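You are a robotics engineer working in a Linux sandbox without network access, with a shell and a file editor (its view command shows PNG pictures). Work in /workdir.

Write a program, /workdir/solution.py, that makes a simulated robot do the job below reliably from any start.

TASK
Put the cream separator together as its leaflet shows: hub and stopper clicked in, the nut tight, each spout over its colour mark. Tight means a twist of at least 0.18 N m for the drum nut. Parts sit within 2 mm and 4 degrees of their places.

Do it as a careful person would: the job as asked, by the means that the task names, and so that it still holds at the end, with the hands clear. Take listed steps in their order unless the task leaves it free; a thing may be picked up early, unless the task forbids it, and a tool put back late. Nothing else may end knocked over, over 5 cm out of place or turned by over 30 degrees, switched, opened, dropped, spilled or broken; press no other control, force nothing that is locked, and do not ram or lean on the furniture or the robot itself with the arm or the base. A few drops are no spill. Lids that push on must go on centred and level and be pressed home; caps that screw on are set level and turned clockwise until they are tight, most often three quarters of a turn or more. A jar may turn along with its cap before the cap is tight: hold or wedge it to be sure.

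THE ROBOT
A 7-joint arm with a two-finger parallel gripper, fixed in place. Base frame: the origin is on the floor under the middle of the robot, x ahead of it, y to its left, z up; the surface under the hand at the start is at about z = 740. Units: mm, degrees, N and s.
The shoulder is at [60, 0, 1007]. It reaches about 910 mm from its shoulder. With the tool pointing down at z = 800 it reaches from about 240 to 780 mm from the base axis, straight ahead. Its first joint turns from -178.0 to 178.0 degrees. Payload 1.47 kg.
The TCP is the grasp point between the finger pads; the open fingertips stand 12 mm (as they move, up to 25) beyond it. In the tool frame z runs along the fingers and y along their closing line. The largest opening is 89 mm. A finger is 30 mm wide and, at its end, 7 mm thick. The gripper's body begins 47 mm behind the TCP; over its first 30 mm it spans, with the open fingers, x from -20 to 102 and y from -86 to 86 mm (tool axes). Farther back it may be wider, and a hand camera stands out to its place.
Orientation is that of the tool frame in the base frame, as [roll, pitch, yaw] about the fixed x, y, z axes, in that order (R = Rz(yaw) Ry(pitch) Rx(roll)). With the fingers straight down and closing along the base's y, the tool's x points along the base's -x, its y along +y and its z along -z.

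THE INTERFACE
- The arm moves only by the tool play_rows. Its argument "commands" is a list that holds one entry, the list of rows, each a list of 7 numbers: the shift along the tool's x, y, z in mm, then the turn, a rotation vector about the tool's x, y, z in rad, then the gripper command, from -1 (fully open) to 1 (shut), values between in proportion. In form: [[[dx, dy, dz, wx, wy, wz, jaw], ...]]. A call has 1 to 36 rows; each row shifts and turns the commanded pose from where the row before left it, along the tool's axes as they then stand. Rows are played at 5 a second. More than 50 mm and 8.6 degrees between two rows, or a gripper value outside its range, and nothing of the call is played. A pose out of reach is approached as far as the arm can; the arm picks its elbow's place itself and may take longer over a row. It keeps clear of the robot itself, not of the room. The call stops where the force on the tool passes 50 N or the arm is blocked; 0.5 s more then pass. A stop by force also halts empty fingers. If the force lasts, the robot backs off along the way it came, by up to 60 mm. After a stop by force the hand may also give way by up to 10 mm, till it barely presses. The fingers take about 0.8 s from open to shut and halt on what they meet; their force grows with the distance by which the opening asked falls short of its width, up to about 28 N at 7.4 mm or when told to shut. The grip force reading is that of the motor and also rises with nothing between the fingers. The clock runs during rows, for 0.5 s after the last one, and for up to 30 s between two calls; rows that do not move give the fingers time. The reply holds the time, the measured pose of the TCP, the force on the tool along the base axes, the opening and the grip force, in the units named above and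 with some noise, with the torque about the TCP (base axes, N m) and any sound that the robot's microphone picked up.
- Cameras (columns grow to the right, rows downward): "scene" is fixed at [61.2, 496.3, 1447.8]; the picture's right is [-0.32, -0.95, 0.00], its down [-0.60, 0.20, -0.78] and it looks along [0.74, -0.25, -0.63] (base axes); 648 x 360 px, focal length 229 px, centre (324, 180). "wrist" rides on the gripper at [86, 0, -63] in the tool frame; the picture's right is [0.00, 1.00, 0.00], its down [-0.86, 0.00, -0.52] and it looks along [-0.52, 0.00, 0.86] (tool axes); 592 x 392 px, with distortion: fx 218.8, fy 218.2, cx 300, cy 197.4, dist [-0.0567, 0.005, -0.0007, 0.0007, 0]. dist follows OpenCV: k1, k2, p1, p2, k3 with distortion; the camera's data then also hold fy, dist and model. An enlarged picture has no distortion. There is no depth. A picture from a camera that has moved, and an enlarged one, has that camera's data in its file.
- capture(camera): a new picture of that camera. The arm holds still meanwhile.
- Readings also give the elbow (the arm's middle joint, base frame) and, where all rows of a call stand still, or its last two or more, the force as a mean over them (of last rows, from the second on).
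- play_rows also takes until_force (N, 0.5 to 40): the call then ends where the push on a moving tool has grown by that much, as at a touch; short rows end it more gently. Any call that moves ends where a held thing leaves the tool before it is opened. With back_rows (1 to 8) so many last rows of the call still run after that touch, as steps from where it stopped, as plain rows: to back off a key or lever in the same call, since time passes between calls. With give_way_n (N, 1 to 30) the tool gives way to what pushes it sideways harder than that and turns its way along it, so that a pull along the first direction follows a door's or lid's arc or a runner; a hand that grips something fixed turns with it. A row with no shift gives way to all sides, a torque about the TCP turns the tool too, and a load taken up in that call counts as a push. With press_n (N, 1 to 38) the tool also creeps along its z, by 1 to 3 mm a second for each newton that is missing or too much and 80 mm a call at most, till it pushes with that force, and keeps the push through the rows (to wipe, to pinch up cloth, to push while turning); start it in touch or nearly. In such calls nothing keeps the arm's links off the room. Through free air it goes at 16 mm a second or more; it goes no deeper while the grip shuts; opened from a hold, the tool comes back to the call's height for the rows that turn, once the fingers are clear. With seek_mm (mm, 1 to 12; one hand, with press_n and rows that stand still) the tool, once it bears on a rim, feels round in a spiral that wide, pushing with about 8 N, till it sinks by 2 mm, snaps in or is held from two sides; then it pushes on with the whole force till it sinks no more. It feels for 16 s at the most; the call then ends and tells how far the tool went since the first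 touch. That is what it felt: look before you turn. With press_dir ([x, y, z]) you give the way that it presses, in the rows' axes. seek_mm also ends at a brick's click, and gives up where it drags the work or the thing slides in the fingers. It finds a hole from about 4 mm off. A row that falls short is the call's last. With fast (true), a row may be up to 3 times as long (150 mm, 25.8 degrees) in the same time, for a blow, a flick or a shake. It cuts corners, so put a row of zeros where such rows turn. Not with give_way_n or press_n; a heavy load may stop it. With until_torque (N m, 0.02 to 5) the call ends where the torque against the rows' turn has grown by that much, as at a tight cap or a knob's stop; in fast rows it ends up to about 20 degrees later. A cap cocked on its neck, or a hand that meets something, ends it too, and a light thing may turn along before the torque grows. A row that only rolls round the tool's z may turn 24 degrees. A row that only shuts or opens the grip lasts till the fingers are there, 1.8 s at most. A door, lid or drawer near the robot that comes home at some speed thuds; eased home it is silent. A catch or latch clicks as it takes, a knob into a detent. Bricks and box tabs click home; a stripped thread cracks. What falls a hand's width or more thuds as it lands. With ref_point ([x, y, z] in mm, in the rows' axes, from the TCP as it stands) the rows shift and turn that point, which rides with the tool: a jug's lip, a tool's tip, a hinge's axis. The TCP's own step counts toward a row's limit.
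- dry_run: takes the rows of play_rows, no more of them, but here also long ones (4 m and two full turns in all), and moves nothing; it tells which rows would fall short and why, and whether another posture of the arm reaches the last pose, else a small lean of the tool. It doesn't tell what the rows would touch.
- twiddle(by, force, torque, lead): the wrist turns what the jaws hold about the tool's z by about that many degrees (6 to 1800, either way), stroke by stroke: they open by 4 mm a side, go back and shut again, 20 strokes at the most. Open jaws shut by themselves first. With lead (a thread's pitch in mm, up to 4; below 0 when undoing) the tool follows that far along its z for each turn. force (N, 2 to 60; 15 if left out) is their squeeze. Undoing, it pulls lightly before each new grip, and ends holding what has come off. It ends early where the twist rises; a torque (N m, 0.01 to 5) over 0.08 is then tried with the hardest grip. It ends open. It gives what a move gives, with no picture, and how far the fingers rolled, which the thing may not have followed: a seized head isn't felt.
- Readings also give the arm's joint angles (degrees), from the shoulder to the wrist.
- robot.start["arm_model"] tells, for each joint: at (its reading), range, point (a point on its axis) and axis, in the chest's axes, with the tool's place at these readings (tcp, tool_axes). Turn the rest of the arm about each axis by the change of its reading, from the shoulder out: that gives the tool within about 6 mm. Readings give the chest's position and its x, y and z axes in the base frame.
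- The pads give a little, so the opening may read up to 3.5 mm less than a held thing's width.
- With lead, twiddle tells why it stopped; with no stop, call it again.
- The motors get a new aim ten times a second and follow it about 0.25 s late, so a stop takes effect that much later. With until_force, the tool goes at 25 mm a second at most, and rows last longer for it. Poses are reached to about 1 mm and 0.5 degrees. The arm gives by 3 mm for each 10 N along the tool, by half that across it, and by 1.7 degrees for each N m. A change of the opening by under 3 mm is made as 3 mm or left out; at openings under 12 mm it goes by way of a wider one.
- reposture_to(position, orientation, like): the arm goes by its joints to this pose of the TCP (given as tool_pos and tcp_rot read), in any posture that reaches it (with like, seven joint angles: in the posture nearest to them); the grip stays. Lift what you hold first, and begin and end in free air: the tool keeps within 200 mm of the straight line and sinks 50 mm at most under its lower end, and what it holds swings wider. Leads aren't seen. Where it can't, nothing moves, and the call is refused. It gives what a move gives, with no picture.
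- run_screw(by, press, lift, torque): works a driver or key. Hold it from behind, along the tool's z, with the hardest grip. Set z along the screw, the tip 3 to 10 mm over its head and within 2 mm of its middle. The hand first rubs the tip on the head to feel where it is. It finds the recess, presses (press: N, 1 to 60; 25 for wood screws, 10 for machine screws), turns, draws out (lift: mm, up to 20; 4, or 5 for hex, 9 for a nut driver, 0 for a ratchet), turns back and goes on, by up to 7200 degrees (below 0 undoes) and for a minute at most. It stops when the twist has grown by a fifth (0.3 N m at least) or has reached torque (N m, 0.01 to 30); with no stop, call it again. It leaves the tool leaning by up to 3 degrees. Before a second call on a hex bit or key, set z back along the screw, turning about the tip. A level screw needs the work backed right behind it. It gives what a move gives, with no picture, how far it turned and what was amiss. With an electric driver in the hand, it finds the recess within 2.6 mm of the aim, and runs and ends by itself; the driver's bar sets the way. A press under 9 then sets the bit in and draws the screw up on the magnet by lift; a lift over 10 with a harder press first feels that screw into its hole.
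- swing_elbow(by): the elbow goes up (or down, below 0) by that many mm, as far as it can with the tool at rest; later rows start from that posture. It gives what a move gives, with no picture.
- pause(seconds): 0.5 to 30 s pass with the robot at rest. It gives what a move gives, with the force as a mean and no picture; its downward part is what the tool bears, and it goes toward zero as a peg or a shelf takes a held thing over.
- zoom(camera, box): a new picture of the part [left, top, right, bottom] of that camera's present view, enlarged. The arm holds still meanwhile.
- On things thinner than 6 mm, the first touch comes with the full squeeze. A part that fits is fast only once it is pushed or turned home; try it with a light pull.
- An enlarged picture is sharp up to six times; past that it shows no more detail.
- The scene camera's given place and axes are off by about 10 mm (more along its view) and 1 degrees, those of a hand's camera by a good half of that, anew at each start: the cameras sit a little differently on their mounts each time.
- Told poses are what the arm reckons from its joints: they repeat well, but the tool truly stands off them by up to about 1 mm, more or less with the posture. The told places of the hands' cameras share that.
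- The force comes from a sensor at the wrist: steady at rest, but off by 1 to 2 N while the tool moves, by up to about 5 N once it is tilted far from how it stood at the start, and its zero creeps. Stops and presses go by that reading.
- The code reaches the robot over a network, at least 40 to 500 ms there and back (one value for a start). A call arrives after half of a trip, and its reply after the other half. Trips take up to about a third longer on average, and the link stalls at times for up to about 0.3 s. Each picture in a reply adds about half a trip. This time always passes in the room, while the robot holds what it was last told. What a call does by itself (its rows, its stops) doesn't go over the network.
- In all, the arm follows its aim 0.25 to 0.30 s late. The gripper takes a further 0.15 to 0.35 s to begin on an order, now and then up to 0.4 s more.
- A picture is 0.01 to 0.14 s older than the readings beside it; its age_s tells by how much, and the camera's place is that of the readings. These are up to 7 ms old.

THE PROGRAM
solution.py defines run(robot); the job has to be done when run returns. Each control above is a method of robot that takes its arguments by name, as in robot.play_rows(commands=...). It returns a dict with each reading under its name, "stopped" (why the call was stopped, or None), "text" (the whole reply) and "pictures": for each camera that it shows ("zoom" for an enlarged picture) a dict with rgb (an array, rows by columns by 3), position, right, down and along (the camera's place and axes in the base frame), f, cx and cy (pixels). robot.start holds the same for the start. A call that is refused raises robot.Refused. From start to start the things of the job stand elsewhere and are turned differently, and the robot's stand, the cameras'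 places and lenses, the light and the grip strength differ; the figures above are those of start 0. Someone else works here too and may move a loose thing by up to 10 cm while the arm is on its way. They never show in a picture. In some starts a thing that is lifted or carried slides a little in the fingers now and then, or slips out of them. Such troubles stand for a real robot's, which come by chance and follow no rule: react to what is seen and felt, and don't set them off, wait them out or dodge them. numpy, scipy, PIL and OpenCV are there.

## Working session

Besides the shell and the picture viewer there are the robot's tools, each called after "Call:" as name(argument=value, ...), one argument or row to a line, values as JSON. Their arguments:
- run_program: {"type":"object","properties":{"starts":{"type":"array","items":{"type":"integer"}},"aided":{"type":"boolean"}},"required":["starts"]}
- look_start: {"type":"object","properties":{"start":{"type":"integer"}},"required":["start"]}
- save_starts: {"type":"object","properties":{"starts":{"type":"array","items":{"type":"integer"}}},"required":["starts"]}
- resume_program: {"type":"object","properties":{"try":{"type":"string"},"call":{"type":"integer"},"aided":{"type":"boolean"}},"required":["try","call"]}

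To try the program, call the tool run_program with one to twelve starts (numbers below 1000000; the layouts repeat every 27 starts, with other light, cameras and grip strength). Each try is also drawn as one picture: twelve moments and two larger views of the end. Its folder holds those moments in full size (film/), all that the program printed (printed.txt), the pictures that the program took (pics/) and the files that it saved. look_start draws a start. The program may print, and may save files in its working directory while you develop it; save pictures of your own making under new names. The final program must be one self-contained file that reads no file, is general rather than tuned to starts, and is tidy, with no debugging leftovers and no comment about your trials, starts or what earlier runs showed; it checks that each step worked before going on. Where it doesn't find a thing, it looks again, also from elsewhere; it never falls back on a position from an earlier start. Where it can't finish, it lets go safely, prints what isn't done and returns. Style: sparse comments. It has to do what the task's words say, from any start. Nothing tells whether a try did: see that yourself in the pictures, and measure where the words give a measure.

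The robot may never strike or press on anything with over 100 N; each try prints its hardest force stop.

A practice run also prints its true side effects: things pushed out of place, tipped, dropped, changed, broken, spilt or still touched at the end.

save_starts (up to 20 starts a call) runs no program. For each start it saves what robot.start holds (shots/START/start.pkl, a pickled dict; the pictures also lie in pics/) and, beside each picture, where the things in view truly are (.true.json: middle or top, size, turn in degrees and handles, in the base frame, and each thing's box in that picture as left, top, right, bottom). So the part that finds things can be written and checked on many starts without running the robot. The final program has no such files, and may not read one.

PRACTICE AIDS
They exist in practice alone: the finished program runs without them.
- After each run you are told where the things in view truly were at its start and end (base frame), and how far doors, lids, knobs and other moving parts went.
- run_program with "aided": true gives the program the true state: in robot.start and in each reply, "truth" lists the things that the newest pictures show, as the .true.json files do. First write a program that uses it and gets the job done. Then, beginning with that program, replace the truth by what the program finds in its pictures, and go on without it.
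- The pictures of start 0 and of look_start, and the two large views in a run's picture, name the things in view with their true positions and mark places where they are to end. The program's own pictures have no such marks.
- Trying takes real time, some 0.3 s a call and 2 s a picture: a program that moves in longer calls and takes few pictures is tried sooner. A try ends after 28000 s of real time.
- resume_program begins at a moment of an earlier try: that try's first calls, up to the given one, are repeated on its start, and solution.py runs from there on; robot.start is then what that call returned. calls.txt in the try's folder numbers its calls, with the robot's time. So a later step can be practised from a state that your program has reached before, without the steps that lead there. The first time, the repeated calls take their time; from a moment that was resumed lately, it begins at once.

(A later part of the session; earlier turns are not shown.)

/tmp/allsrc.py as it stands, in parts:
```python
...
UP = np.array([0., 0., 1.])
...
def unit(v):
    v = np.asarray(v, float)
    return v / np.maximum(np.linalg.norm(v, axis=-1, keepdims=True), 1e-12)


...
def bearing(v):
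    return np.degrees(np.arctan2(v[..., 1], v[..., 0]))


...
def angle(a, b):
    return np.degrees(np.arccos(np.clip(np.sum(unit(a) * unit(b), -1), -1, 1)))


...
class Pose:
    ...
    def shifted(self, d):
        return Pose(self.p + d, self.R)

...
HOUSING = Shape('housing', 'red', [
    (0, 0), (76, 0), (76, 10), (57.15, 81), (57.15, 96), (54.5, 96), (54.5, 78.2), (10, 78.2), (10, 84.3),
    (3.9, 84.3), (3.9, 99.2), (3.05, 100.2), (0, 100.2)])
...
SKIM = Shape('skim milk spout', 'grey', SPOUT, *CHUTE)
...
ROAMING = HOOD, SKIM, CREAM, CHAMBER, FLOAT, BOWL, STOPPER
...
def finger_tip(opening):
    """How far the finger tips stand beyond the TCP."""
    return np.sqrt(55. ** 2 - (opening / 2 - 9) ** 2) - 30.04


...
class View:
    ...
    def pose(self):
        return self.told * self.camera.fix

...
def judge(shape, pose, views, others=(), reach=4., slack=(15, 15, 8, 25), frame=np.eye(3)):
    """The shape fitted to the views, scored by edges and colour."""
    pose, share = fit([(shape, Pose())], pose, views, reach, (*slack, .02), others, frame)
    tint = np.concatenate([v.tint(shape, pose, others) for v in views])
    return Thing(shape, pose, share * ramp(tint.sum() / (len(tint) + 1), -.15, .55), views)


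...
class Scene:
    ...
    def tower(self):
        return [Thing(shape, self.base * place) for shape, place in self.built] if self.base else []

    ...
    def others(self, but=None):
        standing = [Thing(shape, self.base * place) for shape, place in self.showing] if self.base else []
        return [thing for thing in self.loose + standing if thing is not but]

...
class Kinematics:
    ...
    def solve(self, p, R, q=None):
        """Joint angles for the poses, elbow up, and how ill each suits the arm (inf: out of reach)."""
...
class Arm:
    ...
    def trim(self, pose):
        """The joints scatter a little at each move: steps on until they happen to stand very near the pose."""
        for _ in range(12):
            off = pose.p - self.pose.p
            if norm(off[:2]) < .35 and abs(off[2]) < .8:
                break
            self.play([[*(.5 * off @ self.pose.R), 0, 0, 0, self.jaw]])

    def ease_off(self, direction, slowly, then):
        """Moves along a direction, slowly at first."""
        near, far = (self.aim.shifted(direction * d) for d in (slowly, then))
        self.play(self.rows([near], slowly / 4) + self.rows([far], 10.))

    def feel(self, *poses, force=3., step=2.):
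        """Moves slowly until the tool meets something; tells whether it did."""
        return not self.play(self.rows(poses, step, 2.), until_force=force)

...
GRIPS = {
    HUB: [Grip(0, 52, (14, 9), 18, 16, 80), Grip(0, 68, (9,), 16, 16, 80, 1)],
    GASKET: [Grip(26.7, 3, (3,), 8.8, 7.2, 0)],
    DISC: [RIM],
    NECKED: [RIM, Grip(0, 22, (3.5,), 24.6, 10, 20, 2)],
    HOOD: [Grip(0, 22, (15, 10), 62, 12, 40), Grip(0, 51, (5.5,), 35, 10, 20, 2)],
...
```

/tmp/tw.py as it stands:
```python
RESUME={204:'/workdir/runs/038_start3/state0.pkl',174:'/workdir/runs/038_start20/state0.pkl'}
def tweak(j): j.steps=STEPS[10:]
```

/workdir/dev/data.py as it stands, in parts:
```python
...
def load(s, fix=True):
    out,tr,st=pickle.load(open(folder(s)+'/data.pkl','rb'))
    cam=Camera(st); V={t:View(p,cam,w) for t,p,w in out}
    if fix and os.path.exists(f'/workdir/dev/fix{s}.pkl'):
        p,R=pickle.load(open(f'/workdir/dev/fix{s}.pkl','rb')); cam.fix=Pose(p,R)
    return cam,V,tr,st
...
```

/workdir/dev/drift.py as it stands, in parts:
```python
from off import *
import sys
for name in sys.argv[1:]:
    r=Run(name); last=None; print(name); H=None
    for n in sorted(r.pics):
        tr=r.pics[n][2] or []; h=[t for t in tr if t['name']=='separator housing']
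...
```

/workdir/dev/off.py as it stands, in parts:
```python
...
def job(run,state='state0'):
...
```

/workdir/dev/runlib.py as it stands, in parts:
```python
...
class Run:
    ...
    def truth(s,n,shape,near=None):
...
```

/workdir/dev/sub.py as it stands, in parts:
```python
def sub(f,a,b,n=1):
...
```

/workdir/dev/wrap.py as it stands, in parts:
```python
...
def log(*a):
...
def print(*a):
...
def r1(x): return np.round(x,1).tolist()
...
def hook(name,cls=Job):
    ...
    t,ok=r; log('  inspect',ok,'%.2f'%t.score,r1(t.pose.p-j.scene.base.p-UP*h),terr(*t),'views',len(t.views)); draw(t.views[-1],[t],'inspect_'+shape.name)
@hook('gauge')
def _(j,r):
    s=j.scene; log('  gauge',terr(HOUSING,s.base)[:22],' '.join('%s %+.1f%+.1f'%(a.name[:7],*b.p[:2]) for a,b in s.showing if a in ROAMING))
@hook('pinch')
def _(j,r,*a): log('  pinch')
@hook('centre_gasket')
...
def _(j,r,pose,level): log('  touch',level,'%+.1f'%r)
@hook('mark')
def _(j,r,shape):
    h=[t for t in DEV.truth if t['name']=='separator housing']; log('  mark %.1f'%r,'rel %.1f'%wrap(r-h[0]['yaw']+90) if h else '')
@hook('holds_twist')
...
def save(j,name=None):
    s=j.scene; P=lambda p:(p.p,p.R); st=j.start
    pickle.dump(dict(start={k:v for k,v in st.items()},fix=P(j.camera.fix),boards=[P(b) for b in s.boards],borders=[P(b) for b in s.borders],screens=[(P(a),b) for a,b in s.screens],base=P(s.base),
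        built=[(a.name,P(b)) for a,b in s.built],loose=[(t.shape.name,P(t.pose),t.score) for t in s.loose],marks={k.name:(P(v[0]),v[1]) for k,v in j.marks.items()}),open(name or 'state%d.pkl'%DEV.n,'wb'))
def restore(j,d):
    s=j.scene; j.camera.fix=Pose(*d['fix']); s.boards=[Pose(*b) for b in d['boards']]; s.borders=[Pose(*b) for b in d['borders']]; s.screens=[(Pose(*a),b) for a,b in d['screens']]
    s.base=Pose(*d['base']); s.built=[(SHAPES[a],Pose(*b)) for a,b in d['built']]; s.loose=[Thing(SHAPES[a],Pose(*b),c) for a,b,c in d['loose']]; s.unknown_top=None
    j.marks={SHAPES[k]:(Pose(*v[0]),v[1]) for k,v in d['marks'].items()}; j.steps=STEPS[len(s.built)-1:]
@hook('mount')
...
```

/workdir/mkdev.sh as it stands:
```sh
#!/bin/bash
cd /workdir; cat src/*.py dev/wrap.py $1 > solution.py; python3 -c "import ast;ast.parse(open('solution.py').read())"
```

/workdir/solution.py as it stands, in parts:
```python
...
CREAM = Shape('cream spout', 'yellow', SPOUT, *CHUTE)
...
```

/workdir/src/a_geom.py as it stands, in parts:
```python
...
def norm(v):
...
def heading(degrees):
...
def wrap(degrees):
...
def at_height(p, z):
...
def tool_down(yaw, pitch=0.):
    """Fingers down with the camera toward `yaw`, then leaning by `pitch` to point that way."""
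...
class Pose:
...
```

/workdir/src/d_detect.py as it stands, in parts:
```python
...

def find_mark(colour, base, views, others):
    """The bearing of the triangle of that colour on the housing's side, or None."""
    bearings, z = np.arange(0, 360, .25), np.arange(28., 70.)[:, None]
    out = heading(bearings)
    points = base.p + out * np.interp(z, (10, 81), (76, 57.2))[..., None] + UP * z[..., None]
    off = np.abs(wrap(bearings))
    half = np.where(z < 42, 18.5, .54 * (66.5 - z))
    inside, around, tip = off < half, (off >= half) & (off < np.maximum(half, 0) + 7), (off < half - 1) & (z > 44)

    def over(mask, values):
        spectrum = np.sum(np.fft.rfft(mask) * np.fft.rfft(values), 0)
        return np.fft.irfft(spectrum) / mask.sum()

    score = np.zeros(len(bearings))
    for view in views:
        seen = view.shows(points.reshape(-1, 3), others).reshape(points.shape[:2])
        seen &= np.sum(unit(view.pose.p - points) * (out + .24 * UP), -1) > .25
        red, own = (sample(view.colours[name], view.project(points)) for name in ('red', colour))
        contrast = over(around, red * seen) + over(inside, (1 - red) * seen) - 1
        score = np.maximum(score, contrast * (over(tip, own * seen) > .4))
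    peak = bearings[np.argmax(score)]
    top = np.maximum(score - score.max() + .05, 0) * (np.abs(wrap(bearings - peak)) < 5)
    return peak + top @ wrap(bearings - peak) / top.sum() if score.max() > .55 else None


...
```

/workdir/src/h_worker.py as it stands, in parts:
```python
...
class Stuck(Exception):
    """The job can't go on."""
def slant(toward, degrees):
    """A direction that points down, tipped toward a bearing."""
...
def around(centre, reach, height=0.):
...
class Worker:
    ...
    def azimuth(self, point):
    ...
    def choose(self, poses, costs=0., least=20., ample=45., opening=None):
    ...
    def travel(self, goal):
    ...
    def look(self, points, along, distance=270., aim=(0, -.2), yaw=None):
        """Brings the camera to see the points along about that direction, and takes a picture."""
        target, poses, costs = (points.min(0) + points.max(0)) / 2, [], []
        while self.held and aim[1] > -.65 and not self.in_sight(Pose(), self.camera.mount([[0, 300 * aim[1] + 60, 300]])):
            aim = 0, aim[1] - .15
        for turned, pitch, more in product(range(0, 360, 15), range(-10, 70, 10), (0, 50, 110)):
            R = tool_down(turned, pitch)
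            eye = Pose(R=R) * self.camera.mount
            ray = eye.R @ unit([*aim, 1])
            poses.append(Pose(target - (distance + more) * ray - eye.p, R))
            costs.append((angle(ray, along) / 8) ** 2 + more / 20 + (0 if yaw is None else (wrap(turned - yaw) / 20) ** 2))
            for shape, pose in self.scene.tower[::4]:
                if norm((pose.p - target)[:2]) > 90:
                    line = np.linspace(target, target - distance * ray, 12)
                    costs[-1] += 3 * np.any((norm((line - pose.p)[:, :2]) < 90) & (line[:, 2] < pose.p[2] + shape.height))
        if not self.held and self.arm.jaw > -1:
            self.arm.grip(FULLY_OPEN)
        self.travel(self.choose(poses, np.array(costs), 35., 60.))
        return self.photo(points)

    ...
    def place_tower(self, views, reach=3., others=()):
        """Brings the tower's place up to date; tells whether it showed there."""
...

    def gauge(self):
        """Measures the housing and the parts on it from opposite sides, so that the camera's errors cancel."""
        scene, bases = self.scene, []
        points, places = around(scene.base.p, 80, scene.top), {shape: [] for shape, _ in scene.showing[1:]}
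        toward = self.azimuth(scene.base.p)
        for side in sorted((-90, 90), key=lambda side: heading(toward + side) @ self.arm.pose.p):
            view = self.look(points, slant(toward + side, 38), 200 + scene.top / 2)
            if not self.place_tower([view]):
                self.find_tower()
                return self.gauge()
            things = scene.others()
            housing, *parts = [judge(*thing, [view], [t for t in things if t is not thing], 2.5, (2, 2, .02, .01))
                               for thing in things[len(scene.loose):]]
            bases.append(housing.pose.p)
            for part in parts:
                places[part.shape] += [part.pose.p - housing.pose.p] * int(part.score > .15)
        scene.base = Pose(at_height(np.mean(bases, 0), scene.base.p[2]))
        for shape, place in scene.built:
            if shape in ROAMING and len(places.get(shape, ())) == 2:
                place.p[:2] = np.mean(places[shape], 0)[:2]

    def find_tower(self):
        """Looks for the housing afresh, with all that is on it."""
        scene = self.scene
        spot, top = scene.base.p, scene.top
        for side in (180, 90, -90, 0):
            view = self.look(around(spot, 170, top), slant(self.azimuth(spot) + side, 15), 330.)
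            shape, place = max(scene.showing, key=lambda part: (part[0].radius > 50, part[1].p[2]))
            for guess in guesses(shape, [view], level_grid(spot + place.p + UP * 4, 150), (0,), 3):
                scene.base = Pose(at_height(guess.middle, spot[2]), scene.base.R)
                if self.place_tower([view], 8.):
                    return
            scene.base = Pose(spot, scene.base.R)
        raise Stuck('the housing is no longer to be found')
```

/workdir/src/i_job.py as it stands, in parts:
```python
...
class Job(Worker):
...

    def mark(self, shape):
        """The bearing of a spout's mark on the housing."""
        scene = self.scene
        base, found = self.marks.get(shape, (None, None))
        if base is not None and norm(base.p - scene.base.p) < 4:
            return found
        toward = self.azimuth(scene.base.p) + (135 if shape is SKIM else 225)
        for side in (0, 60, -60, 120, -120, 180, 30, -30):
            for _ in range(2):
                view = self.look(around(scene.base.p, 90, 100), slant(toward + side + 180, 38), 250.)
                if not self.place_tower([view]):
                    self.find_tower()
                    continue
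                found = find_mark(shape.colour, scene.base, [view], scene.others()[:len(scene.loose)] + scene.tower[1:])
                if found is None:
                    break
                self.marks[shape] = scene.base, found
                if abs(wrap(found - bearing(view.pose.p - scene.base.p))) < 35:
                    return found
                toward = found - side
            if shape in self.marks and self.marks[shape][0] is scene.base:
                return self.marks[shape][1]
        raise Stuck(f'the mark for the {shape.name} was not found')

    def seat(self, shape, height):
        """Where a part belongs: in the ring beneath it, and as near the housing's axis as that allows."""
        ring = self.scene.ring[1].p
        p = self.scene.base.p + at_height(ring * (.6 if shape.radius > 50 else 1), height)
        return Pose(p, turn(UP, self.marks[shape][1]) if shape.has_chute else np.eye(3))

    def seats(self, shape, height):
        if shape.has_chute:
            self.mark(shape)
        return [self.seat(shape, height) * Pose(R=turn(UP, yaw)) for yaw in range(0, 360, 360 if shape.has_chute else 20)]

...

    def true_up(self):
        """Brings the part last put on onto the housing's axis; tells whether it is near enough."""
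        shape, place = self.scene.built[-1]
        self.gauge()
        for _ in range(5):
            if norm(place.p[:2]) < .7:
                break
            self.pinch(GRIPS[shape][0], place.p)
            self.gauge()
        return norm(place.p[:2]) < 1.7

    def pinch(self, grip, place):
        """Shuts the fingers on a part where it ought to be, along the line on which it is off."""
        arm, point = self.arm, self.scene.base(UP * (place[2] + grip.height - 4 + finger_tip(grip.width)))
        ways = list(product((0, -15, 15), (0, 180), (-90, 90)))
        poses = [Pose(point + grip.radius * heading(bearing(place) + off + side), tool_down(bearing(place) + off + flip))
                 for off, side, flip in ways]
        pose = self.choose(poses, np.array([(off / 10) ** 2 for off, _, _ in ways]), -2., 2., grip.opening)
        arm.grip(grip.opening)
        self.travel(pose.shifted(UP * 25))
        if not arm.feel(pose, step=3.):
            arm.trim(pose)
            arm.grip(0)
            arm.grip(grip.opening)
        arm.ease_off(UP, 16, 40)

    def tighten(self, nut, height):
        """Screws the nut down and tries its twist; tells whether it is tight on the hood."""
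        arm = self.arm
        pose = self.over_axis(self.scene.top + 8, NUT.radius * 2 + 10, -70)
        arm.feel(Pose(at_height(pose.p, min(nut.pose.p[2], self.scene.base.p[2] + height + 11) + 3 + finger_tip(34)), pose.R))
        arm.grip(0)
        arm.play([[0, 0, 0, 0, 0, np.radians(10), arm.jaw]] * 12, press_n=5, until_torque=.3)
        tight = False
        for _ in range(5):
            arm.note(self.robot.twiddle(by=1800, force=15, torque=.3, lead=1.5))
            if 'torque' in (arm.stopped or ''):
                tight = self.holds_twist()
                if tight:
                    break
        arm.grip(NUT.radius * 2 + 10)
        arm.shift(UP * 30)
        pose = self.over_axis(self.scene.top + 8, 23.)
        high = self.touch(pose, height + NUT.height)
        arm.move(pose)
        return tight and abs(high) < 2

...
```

```bash
cd /workdir; cat > /tmp/a.py <<'E'
from off import *
r=Run('042'); j=job('038_start3'); b=j.scene.base; print(b.p)
rows=[]
for n in (26,28,50,52,62,64,66,68,70,72,74,76,79,81):
    v=r[n]; sk=r.truth(n,SKIM); sk.pose.p=b.p+UP*90
    d=v.pose.p-b(( 0,0,60)); side=unit(np.cross(UP,d)); out=[]
    for dd in ((0,0,0),(1.5,-1.5,0),(-1.5,-1.5,0)):
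        s=judge(SKIM,sk.pose.shifted(dd),[v],[(HOUSING,b.shifted(dd))],2.5,(2,2,.02,.01))
        h=judge(HOUSING,b.shifted(dd),[v],[s],2.5,(2,2,.02,.01)); out.append('h %+.2f (%+.1f) s-h %+.2f'%((h.pose.p-b.p)@side,(h.pose.p-b.p)@np.cross(side,UP),(s.pose.p-h.pose.p)@side))
    print(n,'side %4.0f slant %.0f'%(bearing(side),angle(d,UP)),' | '.join(out))
E
./py /tmp/a.py
```

```text
[421.46886565 379.29203569 739.11008985]
26 side   44 slant 30 h +0.10 (+0.2) s-h -0.40 | h +0.13 (+0.3) s-h -0.43 | h +0.05 (+0.2) s-h -0.36
28 side -134 slant 39 h -0.23 (-0.7) s-h +0.43 | h -0.17 (-3.4) s-h +0.37 | h -0.20 (-0.7) s-h +0.43
50 side   44 slant 30 h +0.03 (+0.1) s-h -0.91 | h +0.03 (+0.2) s-h -0.91 | h -0.01 (+0.1) s-h -0.88
52 side -134 slant 39 h -0.17 (-0.6) s-h +0.90 | h -0.03 (-3.2) s-h +0.76 | h -0.12 (-0.6) s-h +0.88
62 side   44 slant 30 h +0.05 (-0.1) s-h -0.11 | h +0.06 (+0.0) s-h -0.12 | h -0.00 (-0.0) s-h -0.07
64 side -134 slant 39 h -0.25 (-1.0) s-h +0.07 | h -0.22 (-3.4) s-h +0.04 | h -0.20 (-1.0) s-h +0.06
66 side    0 slant 32 h +0.04 (-0.2) s-h +0.92 | h +0.08 (-0.1) s-h +0.89 | h +0.01 (-0.1) s-h +0.94
68 side   59 slant 32 h -0.03 (+0.1) s-h -0.37 | h -0.05 (+0.2) s-h -0.36 | h -0.07 (+0.1) s-h -0.34
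70 side  -60 slant 31 h +0.12 (-0.4) s-h +1.25 | h +0.17 (-0.5) s-h +1.21 | h +0.16 (-0.3) s-h +1.21
72 side  119 slant 31 h -0.30 (-0.1) s-h -1.16 | h -0.36 (-0.1) s-h -1.12 | h -0.22 (-1.1) s-h -1.25
74 side -119 slant 41 h -0.16 (-0.9) s-h +0.30 | h +0.01 (-3.3) s-h +0.14 | h -0.10 (-0.8) s-h +0.27
76 side  179 slant 31 h -0.15 (-0.3) s-h -0.97 | h -0.75 (-1.1) s-h -0.39 | h -0.11 (-1.8) s-h -1.00
79 side   29 slant 32 h -0.01 (+0.0) s-h +0.30 | h -0.01 (+0.1) s-h +0.30 | h -0.06 (+0.0) s-h +0.34
81 side  -15 slant 31 h -0.19 (-0.1) s-h +1.11 | h -0.13 (-0.0) s-h +1.06 | h -0.21 (-0.0) s-h +1.12
```

```bash
cd /workdir; cat dev/sub.py; python3 - <<'E'
import re
p='src/h_worker.py'; s=open(p).read()
a=s.index('    def gauge(self):'); b=s.index('    def find_tower(self):')
s=s[:a]+'''    def gauge(self, turned=180):
        """Measures the tower's parts across two lines of sight, as that is where a picture is most exact."""
        scene = self.scene
        for _ in range(3):
            toward = self.azimuth(scene.base.p) + turned
            sides = sorted((toward - 45, toward + 45), key=lambda side: heading(side) @ self.arm.pose.p)
            views = [self.look(around(scene.base.p, 85, scene.top), slant(side, 38), 200 + scene.top / 2) for side in sides]
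            if self.place_tower(views) and self.place_parts(views) and self.place_parts(views):
                return views
            self.find_tower()
        raise Stuck('the housing could not be measured')

    def place_parts(self, views):
        scene, things, moves = self.scene, self.scene.others(), []
        across = np.array([unit(np.cross(UP, view.pose.p - scene.base.p)) for view in views])
        for thing in things[len(scene.loose):]:
            fits = [judge(*thing, [view], [t for t in things if t is not thing], 2.5, (2, 2, .02, .01)) for view in views]
            seen = np.sum([found.pose.p - thing.pose.p for found in fits] * across, 1)
            sure = min(found.score for found in fits) > .17
            moves.append(np.linalg.solve(across.T @ across + .02 * np.eye(3), seen @ across) if sure else None)
        if moves[0] is None:
            return False
        scene.base = scene.base.shifted(moves[0])
        for (shape, place), move in zip(scene.showing, moves):
            if shape in ROAMING and move is not None:
                place.p += move - moves[0]
        return True

'''+s[b:]
s=s.replace('range(-10, 70, 10), (0, 50, 110)','range(-30, 70, 10), (0, 50, 110)')
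open(p,'w').write(s)
p='src/i_job.py'; s=open(p).read()
a=s.index('    def mark(self, shape):'); b=s.index('    def seat(self, shape, height):')
s=s[:a]+'''    def find_mark(self, shape):
        """Finds the bearing of a spout's mark on the housing, unless that has not moved since it was found."""
        scene = self.scene
        if shape in self.marks and norm(self.marks[shape][0] - scene.base.p) < 4:
            return
        for turned in (0, 90, -90, 180, 30, -30):
            views = self.gauge(turned)
            found = mark_bearing(shape.colour, scene.base, views, scene.loose + scene.tower[1:])
            if found is not None:
                if min(abs(wrap(found - bearing(view.pose.p - scene.base.p))) for view in views) > 30:
                    views += self.gauge(found + 135 - self.azimuth(scene.base.p))
                    found = mark_bearing(shape.colour, scene.base, views, scene.loose + scene.tower[1:])
            if found is not None:
                self.marks[shape] = scene.base.p, found
                return
        raise Stuck(f'the mark for the {shape.name} was not found')

'''+s[b:]
s=s.replace("            self.mark(shape)\n","            self.find_mark(shape)\n")
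a=s.index('    def true_up(self):'); b=s.index('    def tighten(self')
s=s[:a]+'''    def true_up(self):
        """Brings the part last put on onto the housing's axis; tells whether it is near enough."""
        (shape, place), bias = self.scene.built[-1], np.zeros(3)
        self.gauge()
        for _ in range(5):
            if norm(place.p[:2]) < .8:
                break
            out = unit(place.p * [1, 1, 0])
            self.nudge(shape, self.scene.base(at_height(-bias, place.p[2])), bearing(out))
            self.gauge()
            bias += .7 * out * (out @ place.p)
        return norm(place.p[:2]) < 1.7

    def nudge(self, shape, seat, off):
        """Closes the fingers on a part where it ought to be; a wide ring is only pushed, by the outer finger."""
        arm, grip = self.arm, GRIPS[shape][0]
        shut, radius = (13.5, shape.radius - 13.5 / 2) if grip.radius else (0, 0)
        point = seat + UP * (grip.height - 2 + finger_tip(grip.width))
        ways = list(product((0, -15, 15, -30, 30), (-90, 90)))
        poses = [Pose(point + radius * heading(off + beside), tool_down(off + beside + flip)) for beside, flip in ways]
        pose = self.choose(poses, np.array([(beside / 10) ** 2 for beside, _ in ways]), -2., 2., grip.opening + 2)
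        arm.grip(grip.opening + 2)
        self.travel(pose.shifted(UP * 25))
        if not arm.feel(pose, step=3.):
            arm.trim(pose)
            arm.grip(shut)
            arm.grip(grip.opening + 2)
        arm.ease_off(UP, 16, 40)

'''+s[b:]
open(p,'w').write(s)
p='src/d_detect.py'; s=open(p).read(); s=s.replace('def find_mark(','def mark_bearing('); open(p,'w').write(s)
p='dev/wrap.py'; s=open(p).read()
s=s.replace("""@hook('mark')
def _(j,r,shape):
    h=""","""@hook('find_mark')
def _(j,r,shape):
    r=j.marks[shape][1]; h=""")
s=s.replace("@hook('gauge')\ndef _(j,r):","@hook('gauge')\ndef _(j,r,*a):").replace("log('  gauge',terr","log('  gauge',[(int(bearing(v.pose.p-s.base.p)-j.azimuth(s.base.p)),int(angle(v.pose.p-s.base((0,0,s.top/2)),UP))) for v in r],terr")
s=s.replace("@hook('pinch')\ndef _(j,r,*a): log('  pinch')","@hook('nudge')\ndef _(j,r,sh,seat,off): log('  nudge %.0f'%off,r1(seat-j.scene.base.p))")
s=s.replace("marks={k.name:(P(v[0]),v[1])","marks={k.name:(P(Pose(v[0])),v[1])").replace("(Pose(*v[0]),v[1]) for k,v in d['marks']","(v[0][0],v[1]) for k,v in d['marks']")
open(p,'w').write(s)
p='dev/off.py'; s=open(p).read(); s=s.replace("(Pose(*v[0]),v[1]) for k,v in d['marks']","(v[0][0],v[1]) for k,v in d['marks']"); open(p,'w').write(s)
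E
cat src/a_geom.py; cat > /tmp/a.py <<'E'
from off import *
r=Run('042'); j=job('038_start3'); b=j.scene.base; print(b.p)
for n in (66,68,70,72,74,76,79,81):
    v=r[n]; sk=r.truth(n,SKIM); sk.pose.p=b.p+UP*90+[.9,-.9,0]
    print(n,int(bearing(v.pose.p-b.p)),mark_bearing('yellow',b,[v],[sk]),mark_bearing('grey',b,[v],[sk]))
E
./py /tmp/a.py
```

```text
def sub(f,a,b,n=1):
    f={'a':'a_geom','b':'b_shapes','c':'c_vision','d':'d_detect','e':'e_scene','f':'f_arm','g':'g_grips','h':'h_worker','i':'i_job','j':'j_check','w':'../dev/wrap'}.get(f,f)
    f='/workdir/src/'+f+'.py'
    s=open(f).read(); assert s.count(a)==n,(f,a,s.count(a)); open(f,'w').write(s.replace(a,b))
"""Assembles the cream separator, finding every part with the wrist camera."""
from collections import Counter
from functools import cached_property
from itertools import product
from typing import NamedTuple

import cv2
import numpy as np
from scipy.optimize import least_squares
from scipy.spatial import cKDTree
from scipy.spatial.transform import Rotation

UP = np.array([0., 0., 1.])
X_AXIS, Y_AXIS = np.eye(3)[:2]
TABLE, MAT = 740., 750.


# ---------------------------------------------------------------- geometry

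def unit(v):
    v = np.asarray(v, float)
    return v / np.maximum(np.linalg.norm(v, axis=-1, keepdims=True), 1e-12)


def norm(v):
    return np.linalg.norm(v, axis=-1)


def spin(rotvec):
    return Rotation.from_rotvec(rotvec).as_matrix()


def turn(axis, degrees):
    return spin(unit(axis) * np.radians(degrees))


def rotvec(R):
    return Rotation.from_matrix(R).as_rotvec()


def heading(degrees):
    a = np.radians(degrees)
    return np.stack([np.cos(a), np.sin(a), 0 * a], -1)


def bearing(v):
    return np.degrees(np.arctan2(v[..., 1], v[..., 0]))


def wrap(degrees):
    return (degrees + 180) % 360 - 180


def angle(a, b):
    return np.degrees(np.arccos(np.clip(np.sum(unit(a) * unit(b), -1), -1, 1)))


def at_height(p, z):
    return np.array([p[0], p[1], z], float)


def swing(a, b):
    """The shortest rotation that takes direction a to direction b."""
    axis = np.cross(a, b)
    if norm(axis) < 1e-9:
        axis = np.cross(a, X_AXIS if abs(a[0]) < .9 else Y_AXIS)
    return turn(axis, angle(a, b))


def tool_down(yaw, pitch=0.):
    """Fingers down with the camera toward `yaw`, then leaning by `pitch` to point that way."""
    x = heading(yaw)
    return np.c_[x, np.cross(-UP, x), -UP] @ turn(Y_AXIS, pitch)


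class Pose:
    def __init__(self, p=(0, 0, 0), R=np.eye(3)):
        self.p, self.R = np.array(p, float), np.array(R, float)

    @property
    def axis(self):
        return self.R[:, 2]

    @property
    def tilt(self):
        return float(angle(self.axis, UP))

    def __call__(self, points):
        return np.asarray(points, float) @ self.R.T + self.p

    def __mul__(self, other):
        return Pose(self(other.p), self.R @ other.R)

    def local(self, points):
        return (np.asarray(points, float) - self.p) @ self.R

    def inverse(self):
        return Pose(-self.p @ self.R, self.R.T)

    def shifted(self, d):
        return Pose(self.p + d, self.R)

    def turned(self, R, about):
        return Pose(about + R @ (self.p - about), R @ self.R)


def corners(boxes):
    return np.stack([boxes[:, [i, j, k], [0, 1, 2]] for i in (0, 1) for j in (0, 1) for k in (0, 1)], 1)


def box_distance(points, boxes):
    """Signed distance of each point from the nearest of the boxes (low and high corner)."""
    p = points[..., None, :]
    d = np.maximum(boxes[:, 0] - p, p - boxes[:, 1])
    return (norm(np.maximum(d, 0)) + np.minimum(d.max(-1), 0)).min(-1)


def height_over(points, boxes):
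    """How far each point keeps above the boxes, or from them where it is beside them."""
    p = points[..., None, :]
    beside = norm(np.maximum(np.maximum(boxes[:, 0] - p, p - boxes[:, 1])[..., :2], 0)) - 2
    over = p[..., 2] - boxes[:, 1, 2]
    return np.where(beside < 0, over, np.hypot(beside, np.maximum(over, 0))).min(-1)


def boxes_block(boxes, points, eye):
    """Whether any box lies on the line from each point to the eye."""
    d = eye - points
    d = np.where(np.abs(d) < 1e-9, 1e-9, d)[:, None]
    a, b = (boxes[:, 0] - points[:, None]) / d, (boxes[:, 1] - points[:, None]) / d
    near, far = np.minimum(a, b).max(-1), np.maximum(a, b).min(-1)
    return ((near < far) & (far > 0) & (near < 1)).any(1)

[421.46886565 379.29203569 739.11008985]
66 -89 None None
68 -30 4.329584473397279 None
70 -149 None None
72 28 3.6592687487536835 None
74 150 None None
76 88 None None
79 -60 None None
81 -105 None None
```

```bash
cd /workdir; cat > /tmp/a.py <<'E'
from off import *
import json
o=[]
for s in range(27):
    T={}
    for f in glob.glob(f'/workdir/shots/{s}/pics/*.true.json'):
        d=json.load(open(f)); d=d if isinstance(d,list) else d.get('things',d)
        for t in d: T[t['name']]=t
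    h=T.get('separator housing')
    if h:
        c=np.array(h['centre'],float)-[60,0,0]; o.append((s,int(norm(c[:2])),int(bearing(c)),int(wrap(h['yaw']-90-bearing(c)-180))))
print(o); print(h)
E
./py /tmp/a.py
```

```text
[(0, 440, 2, 0), (1, 457, -4, 3), (2, 431, -4, 4), (3, 524, 46, 93), (4, 480, 2, 0), (5, 457, 59, -10), (6, 533, 6, -6), (7, 489, 58, -12), (8, 499, 40, 4), (9, 501, 51, -6), (10, 430, 1, -1), (11, 402, 8, -10), (12, 502, 13, -14), (13, 521, 46, 0), (14, 439, 53, -1), (15, 497, 45, 0), (16, 381, -5, 5), (17, 567, 41, 3), (18, 484, 9, 165), (19, 386, 2, -1), (20, 375, -4, 6), (21, 350, 8, -2), (22, 367, 4, -91), (23, 550, 50, -5), (24, 479, 14, -10), (25, 355, -11, 10), (26, 447, 45, 0)]
{'name': 'separator housing', 'centre': [371.0, 322.0, 790.0], 'size': [152.0, 153.0, 100.0], 'yaw': -45.0, 'tilt': 0, 'foot_top_z': [740.0, 840.0], 'box': [314, 135, 364, 191]}
```

```bash
cd /workdir; python3 - <<'E'
p='src/i_job.py'; s=open(p).read()
a=s.index('    def find_mark(self, shape):'); b=s.index('    def seat(self, shape, height):')
s=s[:a]+'''    def find_mark(self, wanted):
        """Finds the bearing of a spout's mark, from in front of it; anew if the housing has been moved."""
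        scene, turns = self.scene, [0, 180, 90, -90] * 2
        for squint in range(24, 60, 5):
            if wanted in self.marks and norm(self.marks[wanted][0] - scene.base.p) < 4:
                return
            views = self.gauge(turns.pop(0))
            for shape, side in (SKIM, 225), (CREAM, 135):
                found = mark_bearing(shape.colour, scene.base, views, scene.loose + scene.tower[1:])
                if found is None:
                    continue
                if min(abs(wrap(found - bearing(view.pose.p - scene.base.p))) for view in views) < squint:
                    self.marks[shape] = scene.base.p, found
                elif wanted not in self.marks or shape is wanted:
                    turns.insert(0, found + side - self.azimuth(scene.base.p))
        raise Stuck(f'the mark for the {wanted.name} was not found')

'''+s[b:]
open(p,'w').write(s)
E
./mkdev.sh /tmp/tw.py; python3 -c "import ast;ast.parse(open('/workdir/solution.py').read())"
```

```text
(no output)
```

Call:
resume_program(
  try="038_start3",
  call=76,
  aided=true,
)

```text
start 3: the program ran to its end; ended at 1071 s after 366 calls; force stops 0; side effects: none; picture: runs/043_start3/film.png
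truly, at the start (base frame, mm): separator housing middle [421.0, 381.0, 790.0], turned 50.0 degrees; rubber gasket middle [153.0, 451.0, 760.0], turned -46.0 degrees; cone disc middle [143.0, 652.0, 759.0], turned -82.0 degrees; cone disc middle [2.0, 546.0, 759.0], turned -64.0 degrees; cone disc middle [194.0, 540.0, 759.0], turned 116.0 degrees; cone disc middle [285.0, 458.0, 767.0], turned -46.0 degrees; cone disc middle [26.0, 627.0, 757.0], turned 42.0 degrees; long necked disc middle [250.0, 596.0, 762.0], turned 121.0 degrees; drum hood middle [341.0, 640.0, 777.0], turned -142.0 degrees; skim milk spout middle [493.0, 155.0, 771.0], turned 94.0 degrees; cream spout middle [589.0, 23.0, 771.0], turned 36.0 degrees; float chamber middle [277.0, 727.0, 765.0], turned -137.0 degrees; hollow float middle [822.0, 174.0, 756.0], turned -10.0 degrees; milk bowl middle [665.0, 291.0, 783.0], turned 49.0 degrees; drum hub middle [396.0, 576.0, 764.0], turned 73.0 degrees; drum nut middle [235.0, 323.0, 746.0], turned -16.0 degrees
truly, at the end (base frame, mm): separator housing middle [421.0, 381.0, 790.0], turned 50.0 degrees; rubber gasket middle [153.0, 451.0, 760.0], turned -46.0 degrees; cone disc middle [143.0, 652.0, 759.0], turned -82.0 degrees; cone disc middle [2.0, 546.0, 759.0], turned -64.0 degrees; cone disc middle [194.0, 540.0, 759.0], turned 116.0 degrees; cone disc middle [285.0, 458.0, 767.0], turned -46.0 degrees; cone disc middle [26.0, 627.0, 757.0], turned 42.0 degrees; long necked disc middle [250.0, 596.0, 762.0], turned 121.0 degrees; drum hood middle [341.0, 640.0, 777.0], turned -142.0 degrees; skim milk spout middle [424.0, 353.0, 851.0], turned 5.0 degrees; cream spout middle [449.0, 383.0, 887.0], turned 96.0 degrees; float chamber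 middle [422.0, 380.0, 918.0], turned -179.0 degrees; milk bowl middle [422.0, 381.0, 961.0], turned 68.0 degrees; drum hub middle [396.0, 576.0, 764.0], turned 73.0 degrees; drum nut middle [235.0, 323.0, 746.0], turned -16.0 degrees; milk stopper middle [422.0, 381.0, 973.0], turned -24.0 degrees
The cream separator is put together.
```

```bash
cd /workdir; dev/lg 043_start3 | grep -v -E "tower True|held|mark" | cut -c1-170; ./py dev/drift.py 043 | tail -12
```

```text
[5] gauge [(133,40),(-136,40)] err [0.4,-1.5,-0.8] 
[5] plan skim milk spout cost 5.0 w 4.6 lean 8 tool tilt 8 [484.7,99.2,800.4]
[8] confirm skim milk spout moved 0.2 0.80 err [-0.4,-2.3,-0.0] tilt 0.0/0 yaw -0.5
[12] gripped w 4.5 short 0.0
[21] lowered True [[-0.2,0.3,0.6]] F [-0.3,-0.1,1.3] w 4.5
[24] inspect True 0.66 [-1.3,-0.3,0.0] err [0.7,-0.1,-0.9] tilt 0.0/0 yaw -0.7 views 1
[29] gauge [(-46,40),(43,40)] err [0.7,-1.7,-0.8] skim mi -1.3-0.5
[48] nudge -158 [0.0,0.0,90.0]
[53] gauge [(-47,39),(43,40)] err [0.8,-1.7,-0.8] skim mi -1.0-0.4
[64] nudge -160 [0.7,0.3,90.0]
[69] gauge [(-46,40),(43,40)] err [0.8,-1.9,-0.8] skim mi +0.7+0.1
[69] == MOUNTED skim milk spout 90 call 69
[74] gauge [(-136,40),(133,40)] err [0.4,-1.7,-0.8] skim mi +0.6+0.0
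[78] gauge [(43,39),(-46,39)] err [0.7,-1.9,-0.8] skim mi +0.7+0.1
[78] plan cream spout cost 3.0 w 4.6 lean 8 tool tilt 8 [597.4,93.2,798.4]
[82] confirm cream spout moved 0.3 0.73 err [0.2,-1.8,-0.0] tilt 0.0/0 yaw 1.0
[86] gripped w 4.5 short -0.0
[95] lowered True [[0.3,0.6,0.3]] F [-0.3,-0.1,1.1] w 4.5
[98] inspect True 0.70 [-0.2,-1.1,0.6] err [0.6,-1.6,-0.3] tilt 0.3/0 yaw -1.4 views 1
[103] gauge [(43,39),(-47,40)] err [0.7,-2.0,-0.8] skim mi +0.5-0.2 cream s -0.3-1.1
[110] nudge -106 [0.0,0.0,126.0]
[115] gauge [(-46,40),(43,40)] err [0.9,-2.2,-0.8] skim mi +0.3-0.0 cream s -0.2-0.2
[115] == MOUNTED cream spout 126 call 115
[115] plan float chamber cost 2.2 w 4.6 lean 16 tool tilt 14 [228.8,710.4,796.1]
[119] confirm float chamber moved 0.3 0.73 err [0.4,-1.7,-0.5] tilt 9.9/10
[123] gripped w 4.8 short -0.5
[132] lowered True [[-0.0,0.3,0.9]] F [0.0,0.6,0.9] w 4.8
[135] inspect True 0.70 [0.3,-1.6,0.0] err [0.2,-1.5,-0.9] tilt 0.0/0 views 1
[140] gauge [(43,29),(-46,40)] err [1.1,-2.2,-0.8] skim mi +0.3-0.0 cream s +0.2+0.3 float c +0.1-1.2
[147] nudge -86 [0.0,0.0,162.0]
[152] gauge [(-46,40),(43,39)] err [0.8,-2.2,-0.8] skim mi +0.4-0.0 cream s +0.2+0.4 float c +0.2-0.4
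[152] == MOUNTED float chamber 162 call 152
[152] plan float cost 5.3 w 48 lean 36 tool tilt 17 [825.3,177.0,781.4]
[155] confirm float moved 1.6 0.76 err [0.1,-1.8,-0.7] tilt 23.5/22
[159] gripped w 47.4 short 3.5
[166] lowered True [[-0.1,-0.5,-0.1]] F [-0.5,0.3,1.2] w 47.4
[169] inspect True 0.76 [1.1,-1.3,0.0] err [0.7,-1.5,-0.9] tilt 0.0/0 views 1
[174] gauge [(-46,40),(43,40)] err [0.8,-2.1,-0.8] skim mi +0.5-0.0 cream s +0.2+0.4 float c +0.2-0.5 float +0.6-1.1
[193] nudge -63 [0.0,0.0,171.0]
[198] gauge [(-46,40),(43,40)] err [0.7,-2.0,-0.8] skim mi +0.5-0.1 cream s +0.3+0.2 float c +0.3-0.6 float +0.5-0.7
[215] nudge -56 [-0.3,0.6,171.0]
[220] gauge [(-46,40),(43,39)] err [0.7,-2.4,-0.8] skim mi +0.3-0.0 cream s +0.1+0.2 float c +0.1-0.5 float +0.0+0.0
[220] == MOUNTED float 171 call 220
[220] plan milk bowl cost 1.8 w 21.6 lean 4 tool tilt 4 [665.8,290.1,787.9]
[223] confirm milk bowl moved 0.3 0.73 err [-0.1,-1.9,-0.0] tilt 0.0/0
[227] gripped w 21.8 short -0.3
[236] lowered True [[0.5,0.3,0.4]] F [-0.2,0.4,1.2] w 21.8
[239] tower False 0.18 [422.1,378.9,739.1] err [1.1,-2.1,-0.8] tilt 0.0/0
[239] inspect True 0.64 [0.0,-1.9,0.5] err [0.2,-2.1,-0.4] tilt 0.2/0 views 1
[244] gauge [(-46,29),(43,29)] err [1.0,-2.0,-0.8] skim mi +0.2-0.1 cream s +0.6+0.3 float c +0.1-0.6 milk bo +0.4-1.8
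[263] nudge -79 [0.0,0.0,188.0]
[268] gauge [(-46,30),(43,30)] err [1.3,-2.1,-0.8] skim mi +0.2-0.2 cream s +0.3+0.2 float c -0.1-0.1 milk bo +0.0-0.9
[276] nudge -89 [-0.1,0.6,188.0]
[281] gauge [(-46,29),(43,30)] err [1.0,-2.2,-0.8] skim mi +0.1-0.0 cream s +0.3+0.3 float c -0.1+0.3 milk bo +0.0-0.1
[281] == MOUNTED milk bowl 188 call 281
[281] plan stopper cost 2.9 w 22 lean 72 tool tilt 14 [677.0,162.4,780.5]
[284] confirm stopper moved 3.8 0.78 no truth
[284] plan stopper cost 1.3 w 22 lean 72 tool tilt 12 [677.8,166.4,781.8]
[286] confirm stopper moved 0.8 0.79 no truth
[290] gripped w 21.8 short -0.5
[298] lowered True [[-0.4,0.1,-0.9]] F [-0.5,0.4,1.8] w 21.8
[301] inspect True 0.68 [0.5,-0.6,-0.0] no truth views 1
[308] touch 268.5 +1.9
[324] . play_rows 324 ['heard: snap'] [422.8,379.6,1032.5] F [-1.2,-1.1,16.9] w 0.0
[331] gauge [(-46,30),(43,30)] err [1.3,-2.5,-0.8] skim mi +0.1+0.1 cream s +0.3+0.5 float c +0.1+0.4 milk bo +0.9-0.8 stopper +0.4-1.3
[347] nudge -75 [0.0,0.0,198.5]
[352] gauge [(-46,30),(43,30)] err [1.2,-2.1,-0.8] skim mi +0.2+0.1 cream s +0.4+0.5 float c +0.1+0.4 milk bo +0.9-1.1 stopper +0.4-1.4
[360] nudge -74 [-0.3,1.0,198.5]
[365] gauge [(-46,30),(43,30)] err [1.1,-2.0,-0.8] skim mi +0.3-0.1 cream s +0.6+0.3 float c +0.2+0.2 milk bo +0.5+0.7 stopper -0.1-0.3
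[365] == MOUNTED stopper 198.5 call 365
[365] !! The cream separator is put together.
[366] end,real 874 s
  113 skim mi +1-1 cream s +1-1
  135 skim mi +1-1 cream s +1-2 float c +1-2
  150 skim mi +1-1 cream s +1-2 float c +1-1
  169 skim mi +1-1 cream s +1-2 float c +1-1 float +1-2
  196 skim mi +1-1 cream s +1-2 float c +1-1 float +1-1
  218 skim mi +1-1 cream s +1-2 float c +1-1 float +1+0
  239 skim mi +1-1 cream s +1-2 float c +1-1 float +1+0 milk bo +1-2
  266 skim mi +1-1 cream s +1-2 float c +1-1 float +1+0 milk bo +1-1
  279 skim mi +1-1 cream s +1-1 float c +1-1 float +1+0 milk bo +1-1
  301 skim mi +1-1 cream s +1-1 float c +1-1 float +1+0 milk bo +2-1
  329 skim mi +1-1 cream s +1-1 float c +1-1 float +1+0 milk bo +2-2
  363 skim mi +1-1 cream s +1-1 float c +1-1 float +1+0 milk bo +1+0
```

```bash
cd /workdir; cat > /tmp/e.py <<'E'
from sub import sub
sub('i',"if norm(place.p[:2]) < .8:","if norm(place.p[:2]) < .9:")
sub('i',"bias += .7 * out * (out @ place.p)","bias += .5 * out * (out @ place.p)")
sub('i',"            except Mishap as mishap:\n                print(f'Trying again","            except (Mishap, self.robot.Refused) as mishap:\n                print(f'Trying again")
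sub('i',"    except (Stuck, Mishap) as trouble:\n        print(f'Stopped","    except (Stuck, Mishap, robot.Refused) as trouble:\n        print(f'Stopped")
E
./py /tmp/e.py; ./mkdev.sh; cat dev/sm
```

```text
#!/bin/bash
# sm RUN...: troubles only
for r in "$@"; do for d in /workdir/runs/$r*; do echo "## $(basename $d) mounted $(grep -c MOUNTED $d/log.txt)"; grep -E '!!|FAILED|False|None|laid|pinched|search|Error|end, real|left the|thud|crack|passed|blocked' $d/log.txt | sed 's/^\[ *[0-9]*| */[/; s/, /,/g; s/  */ /g' | cut -c1-${W:-130} | head -${N:-25}; done; done
```

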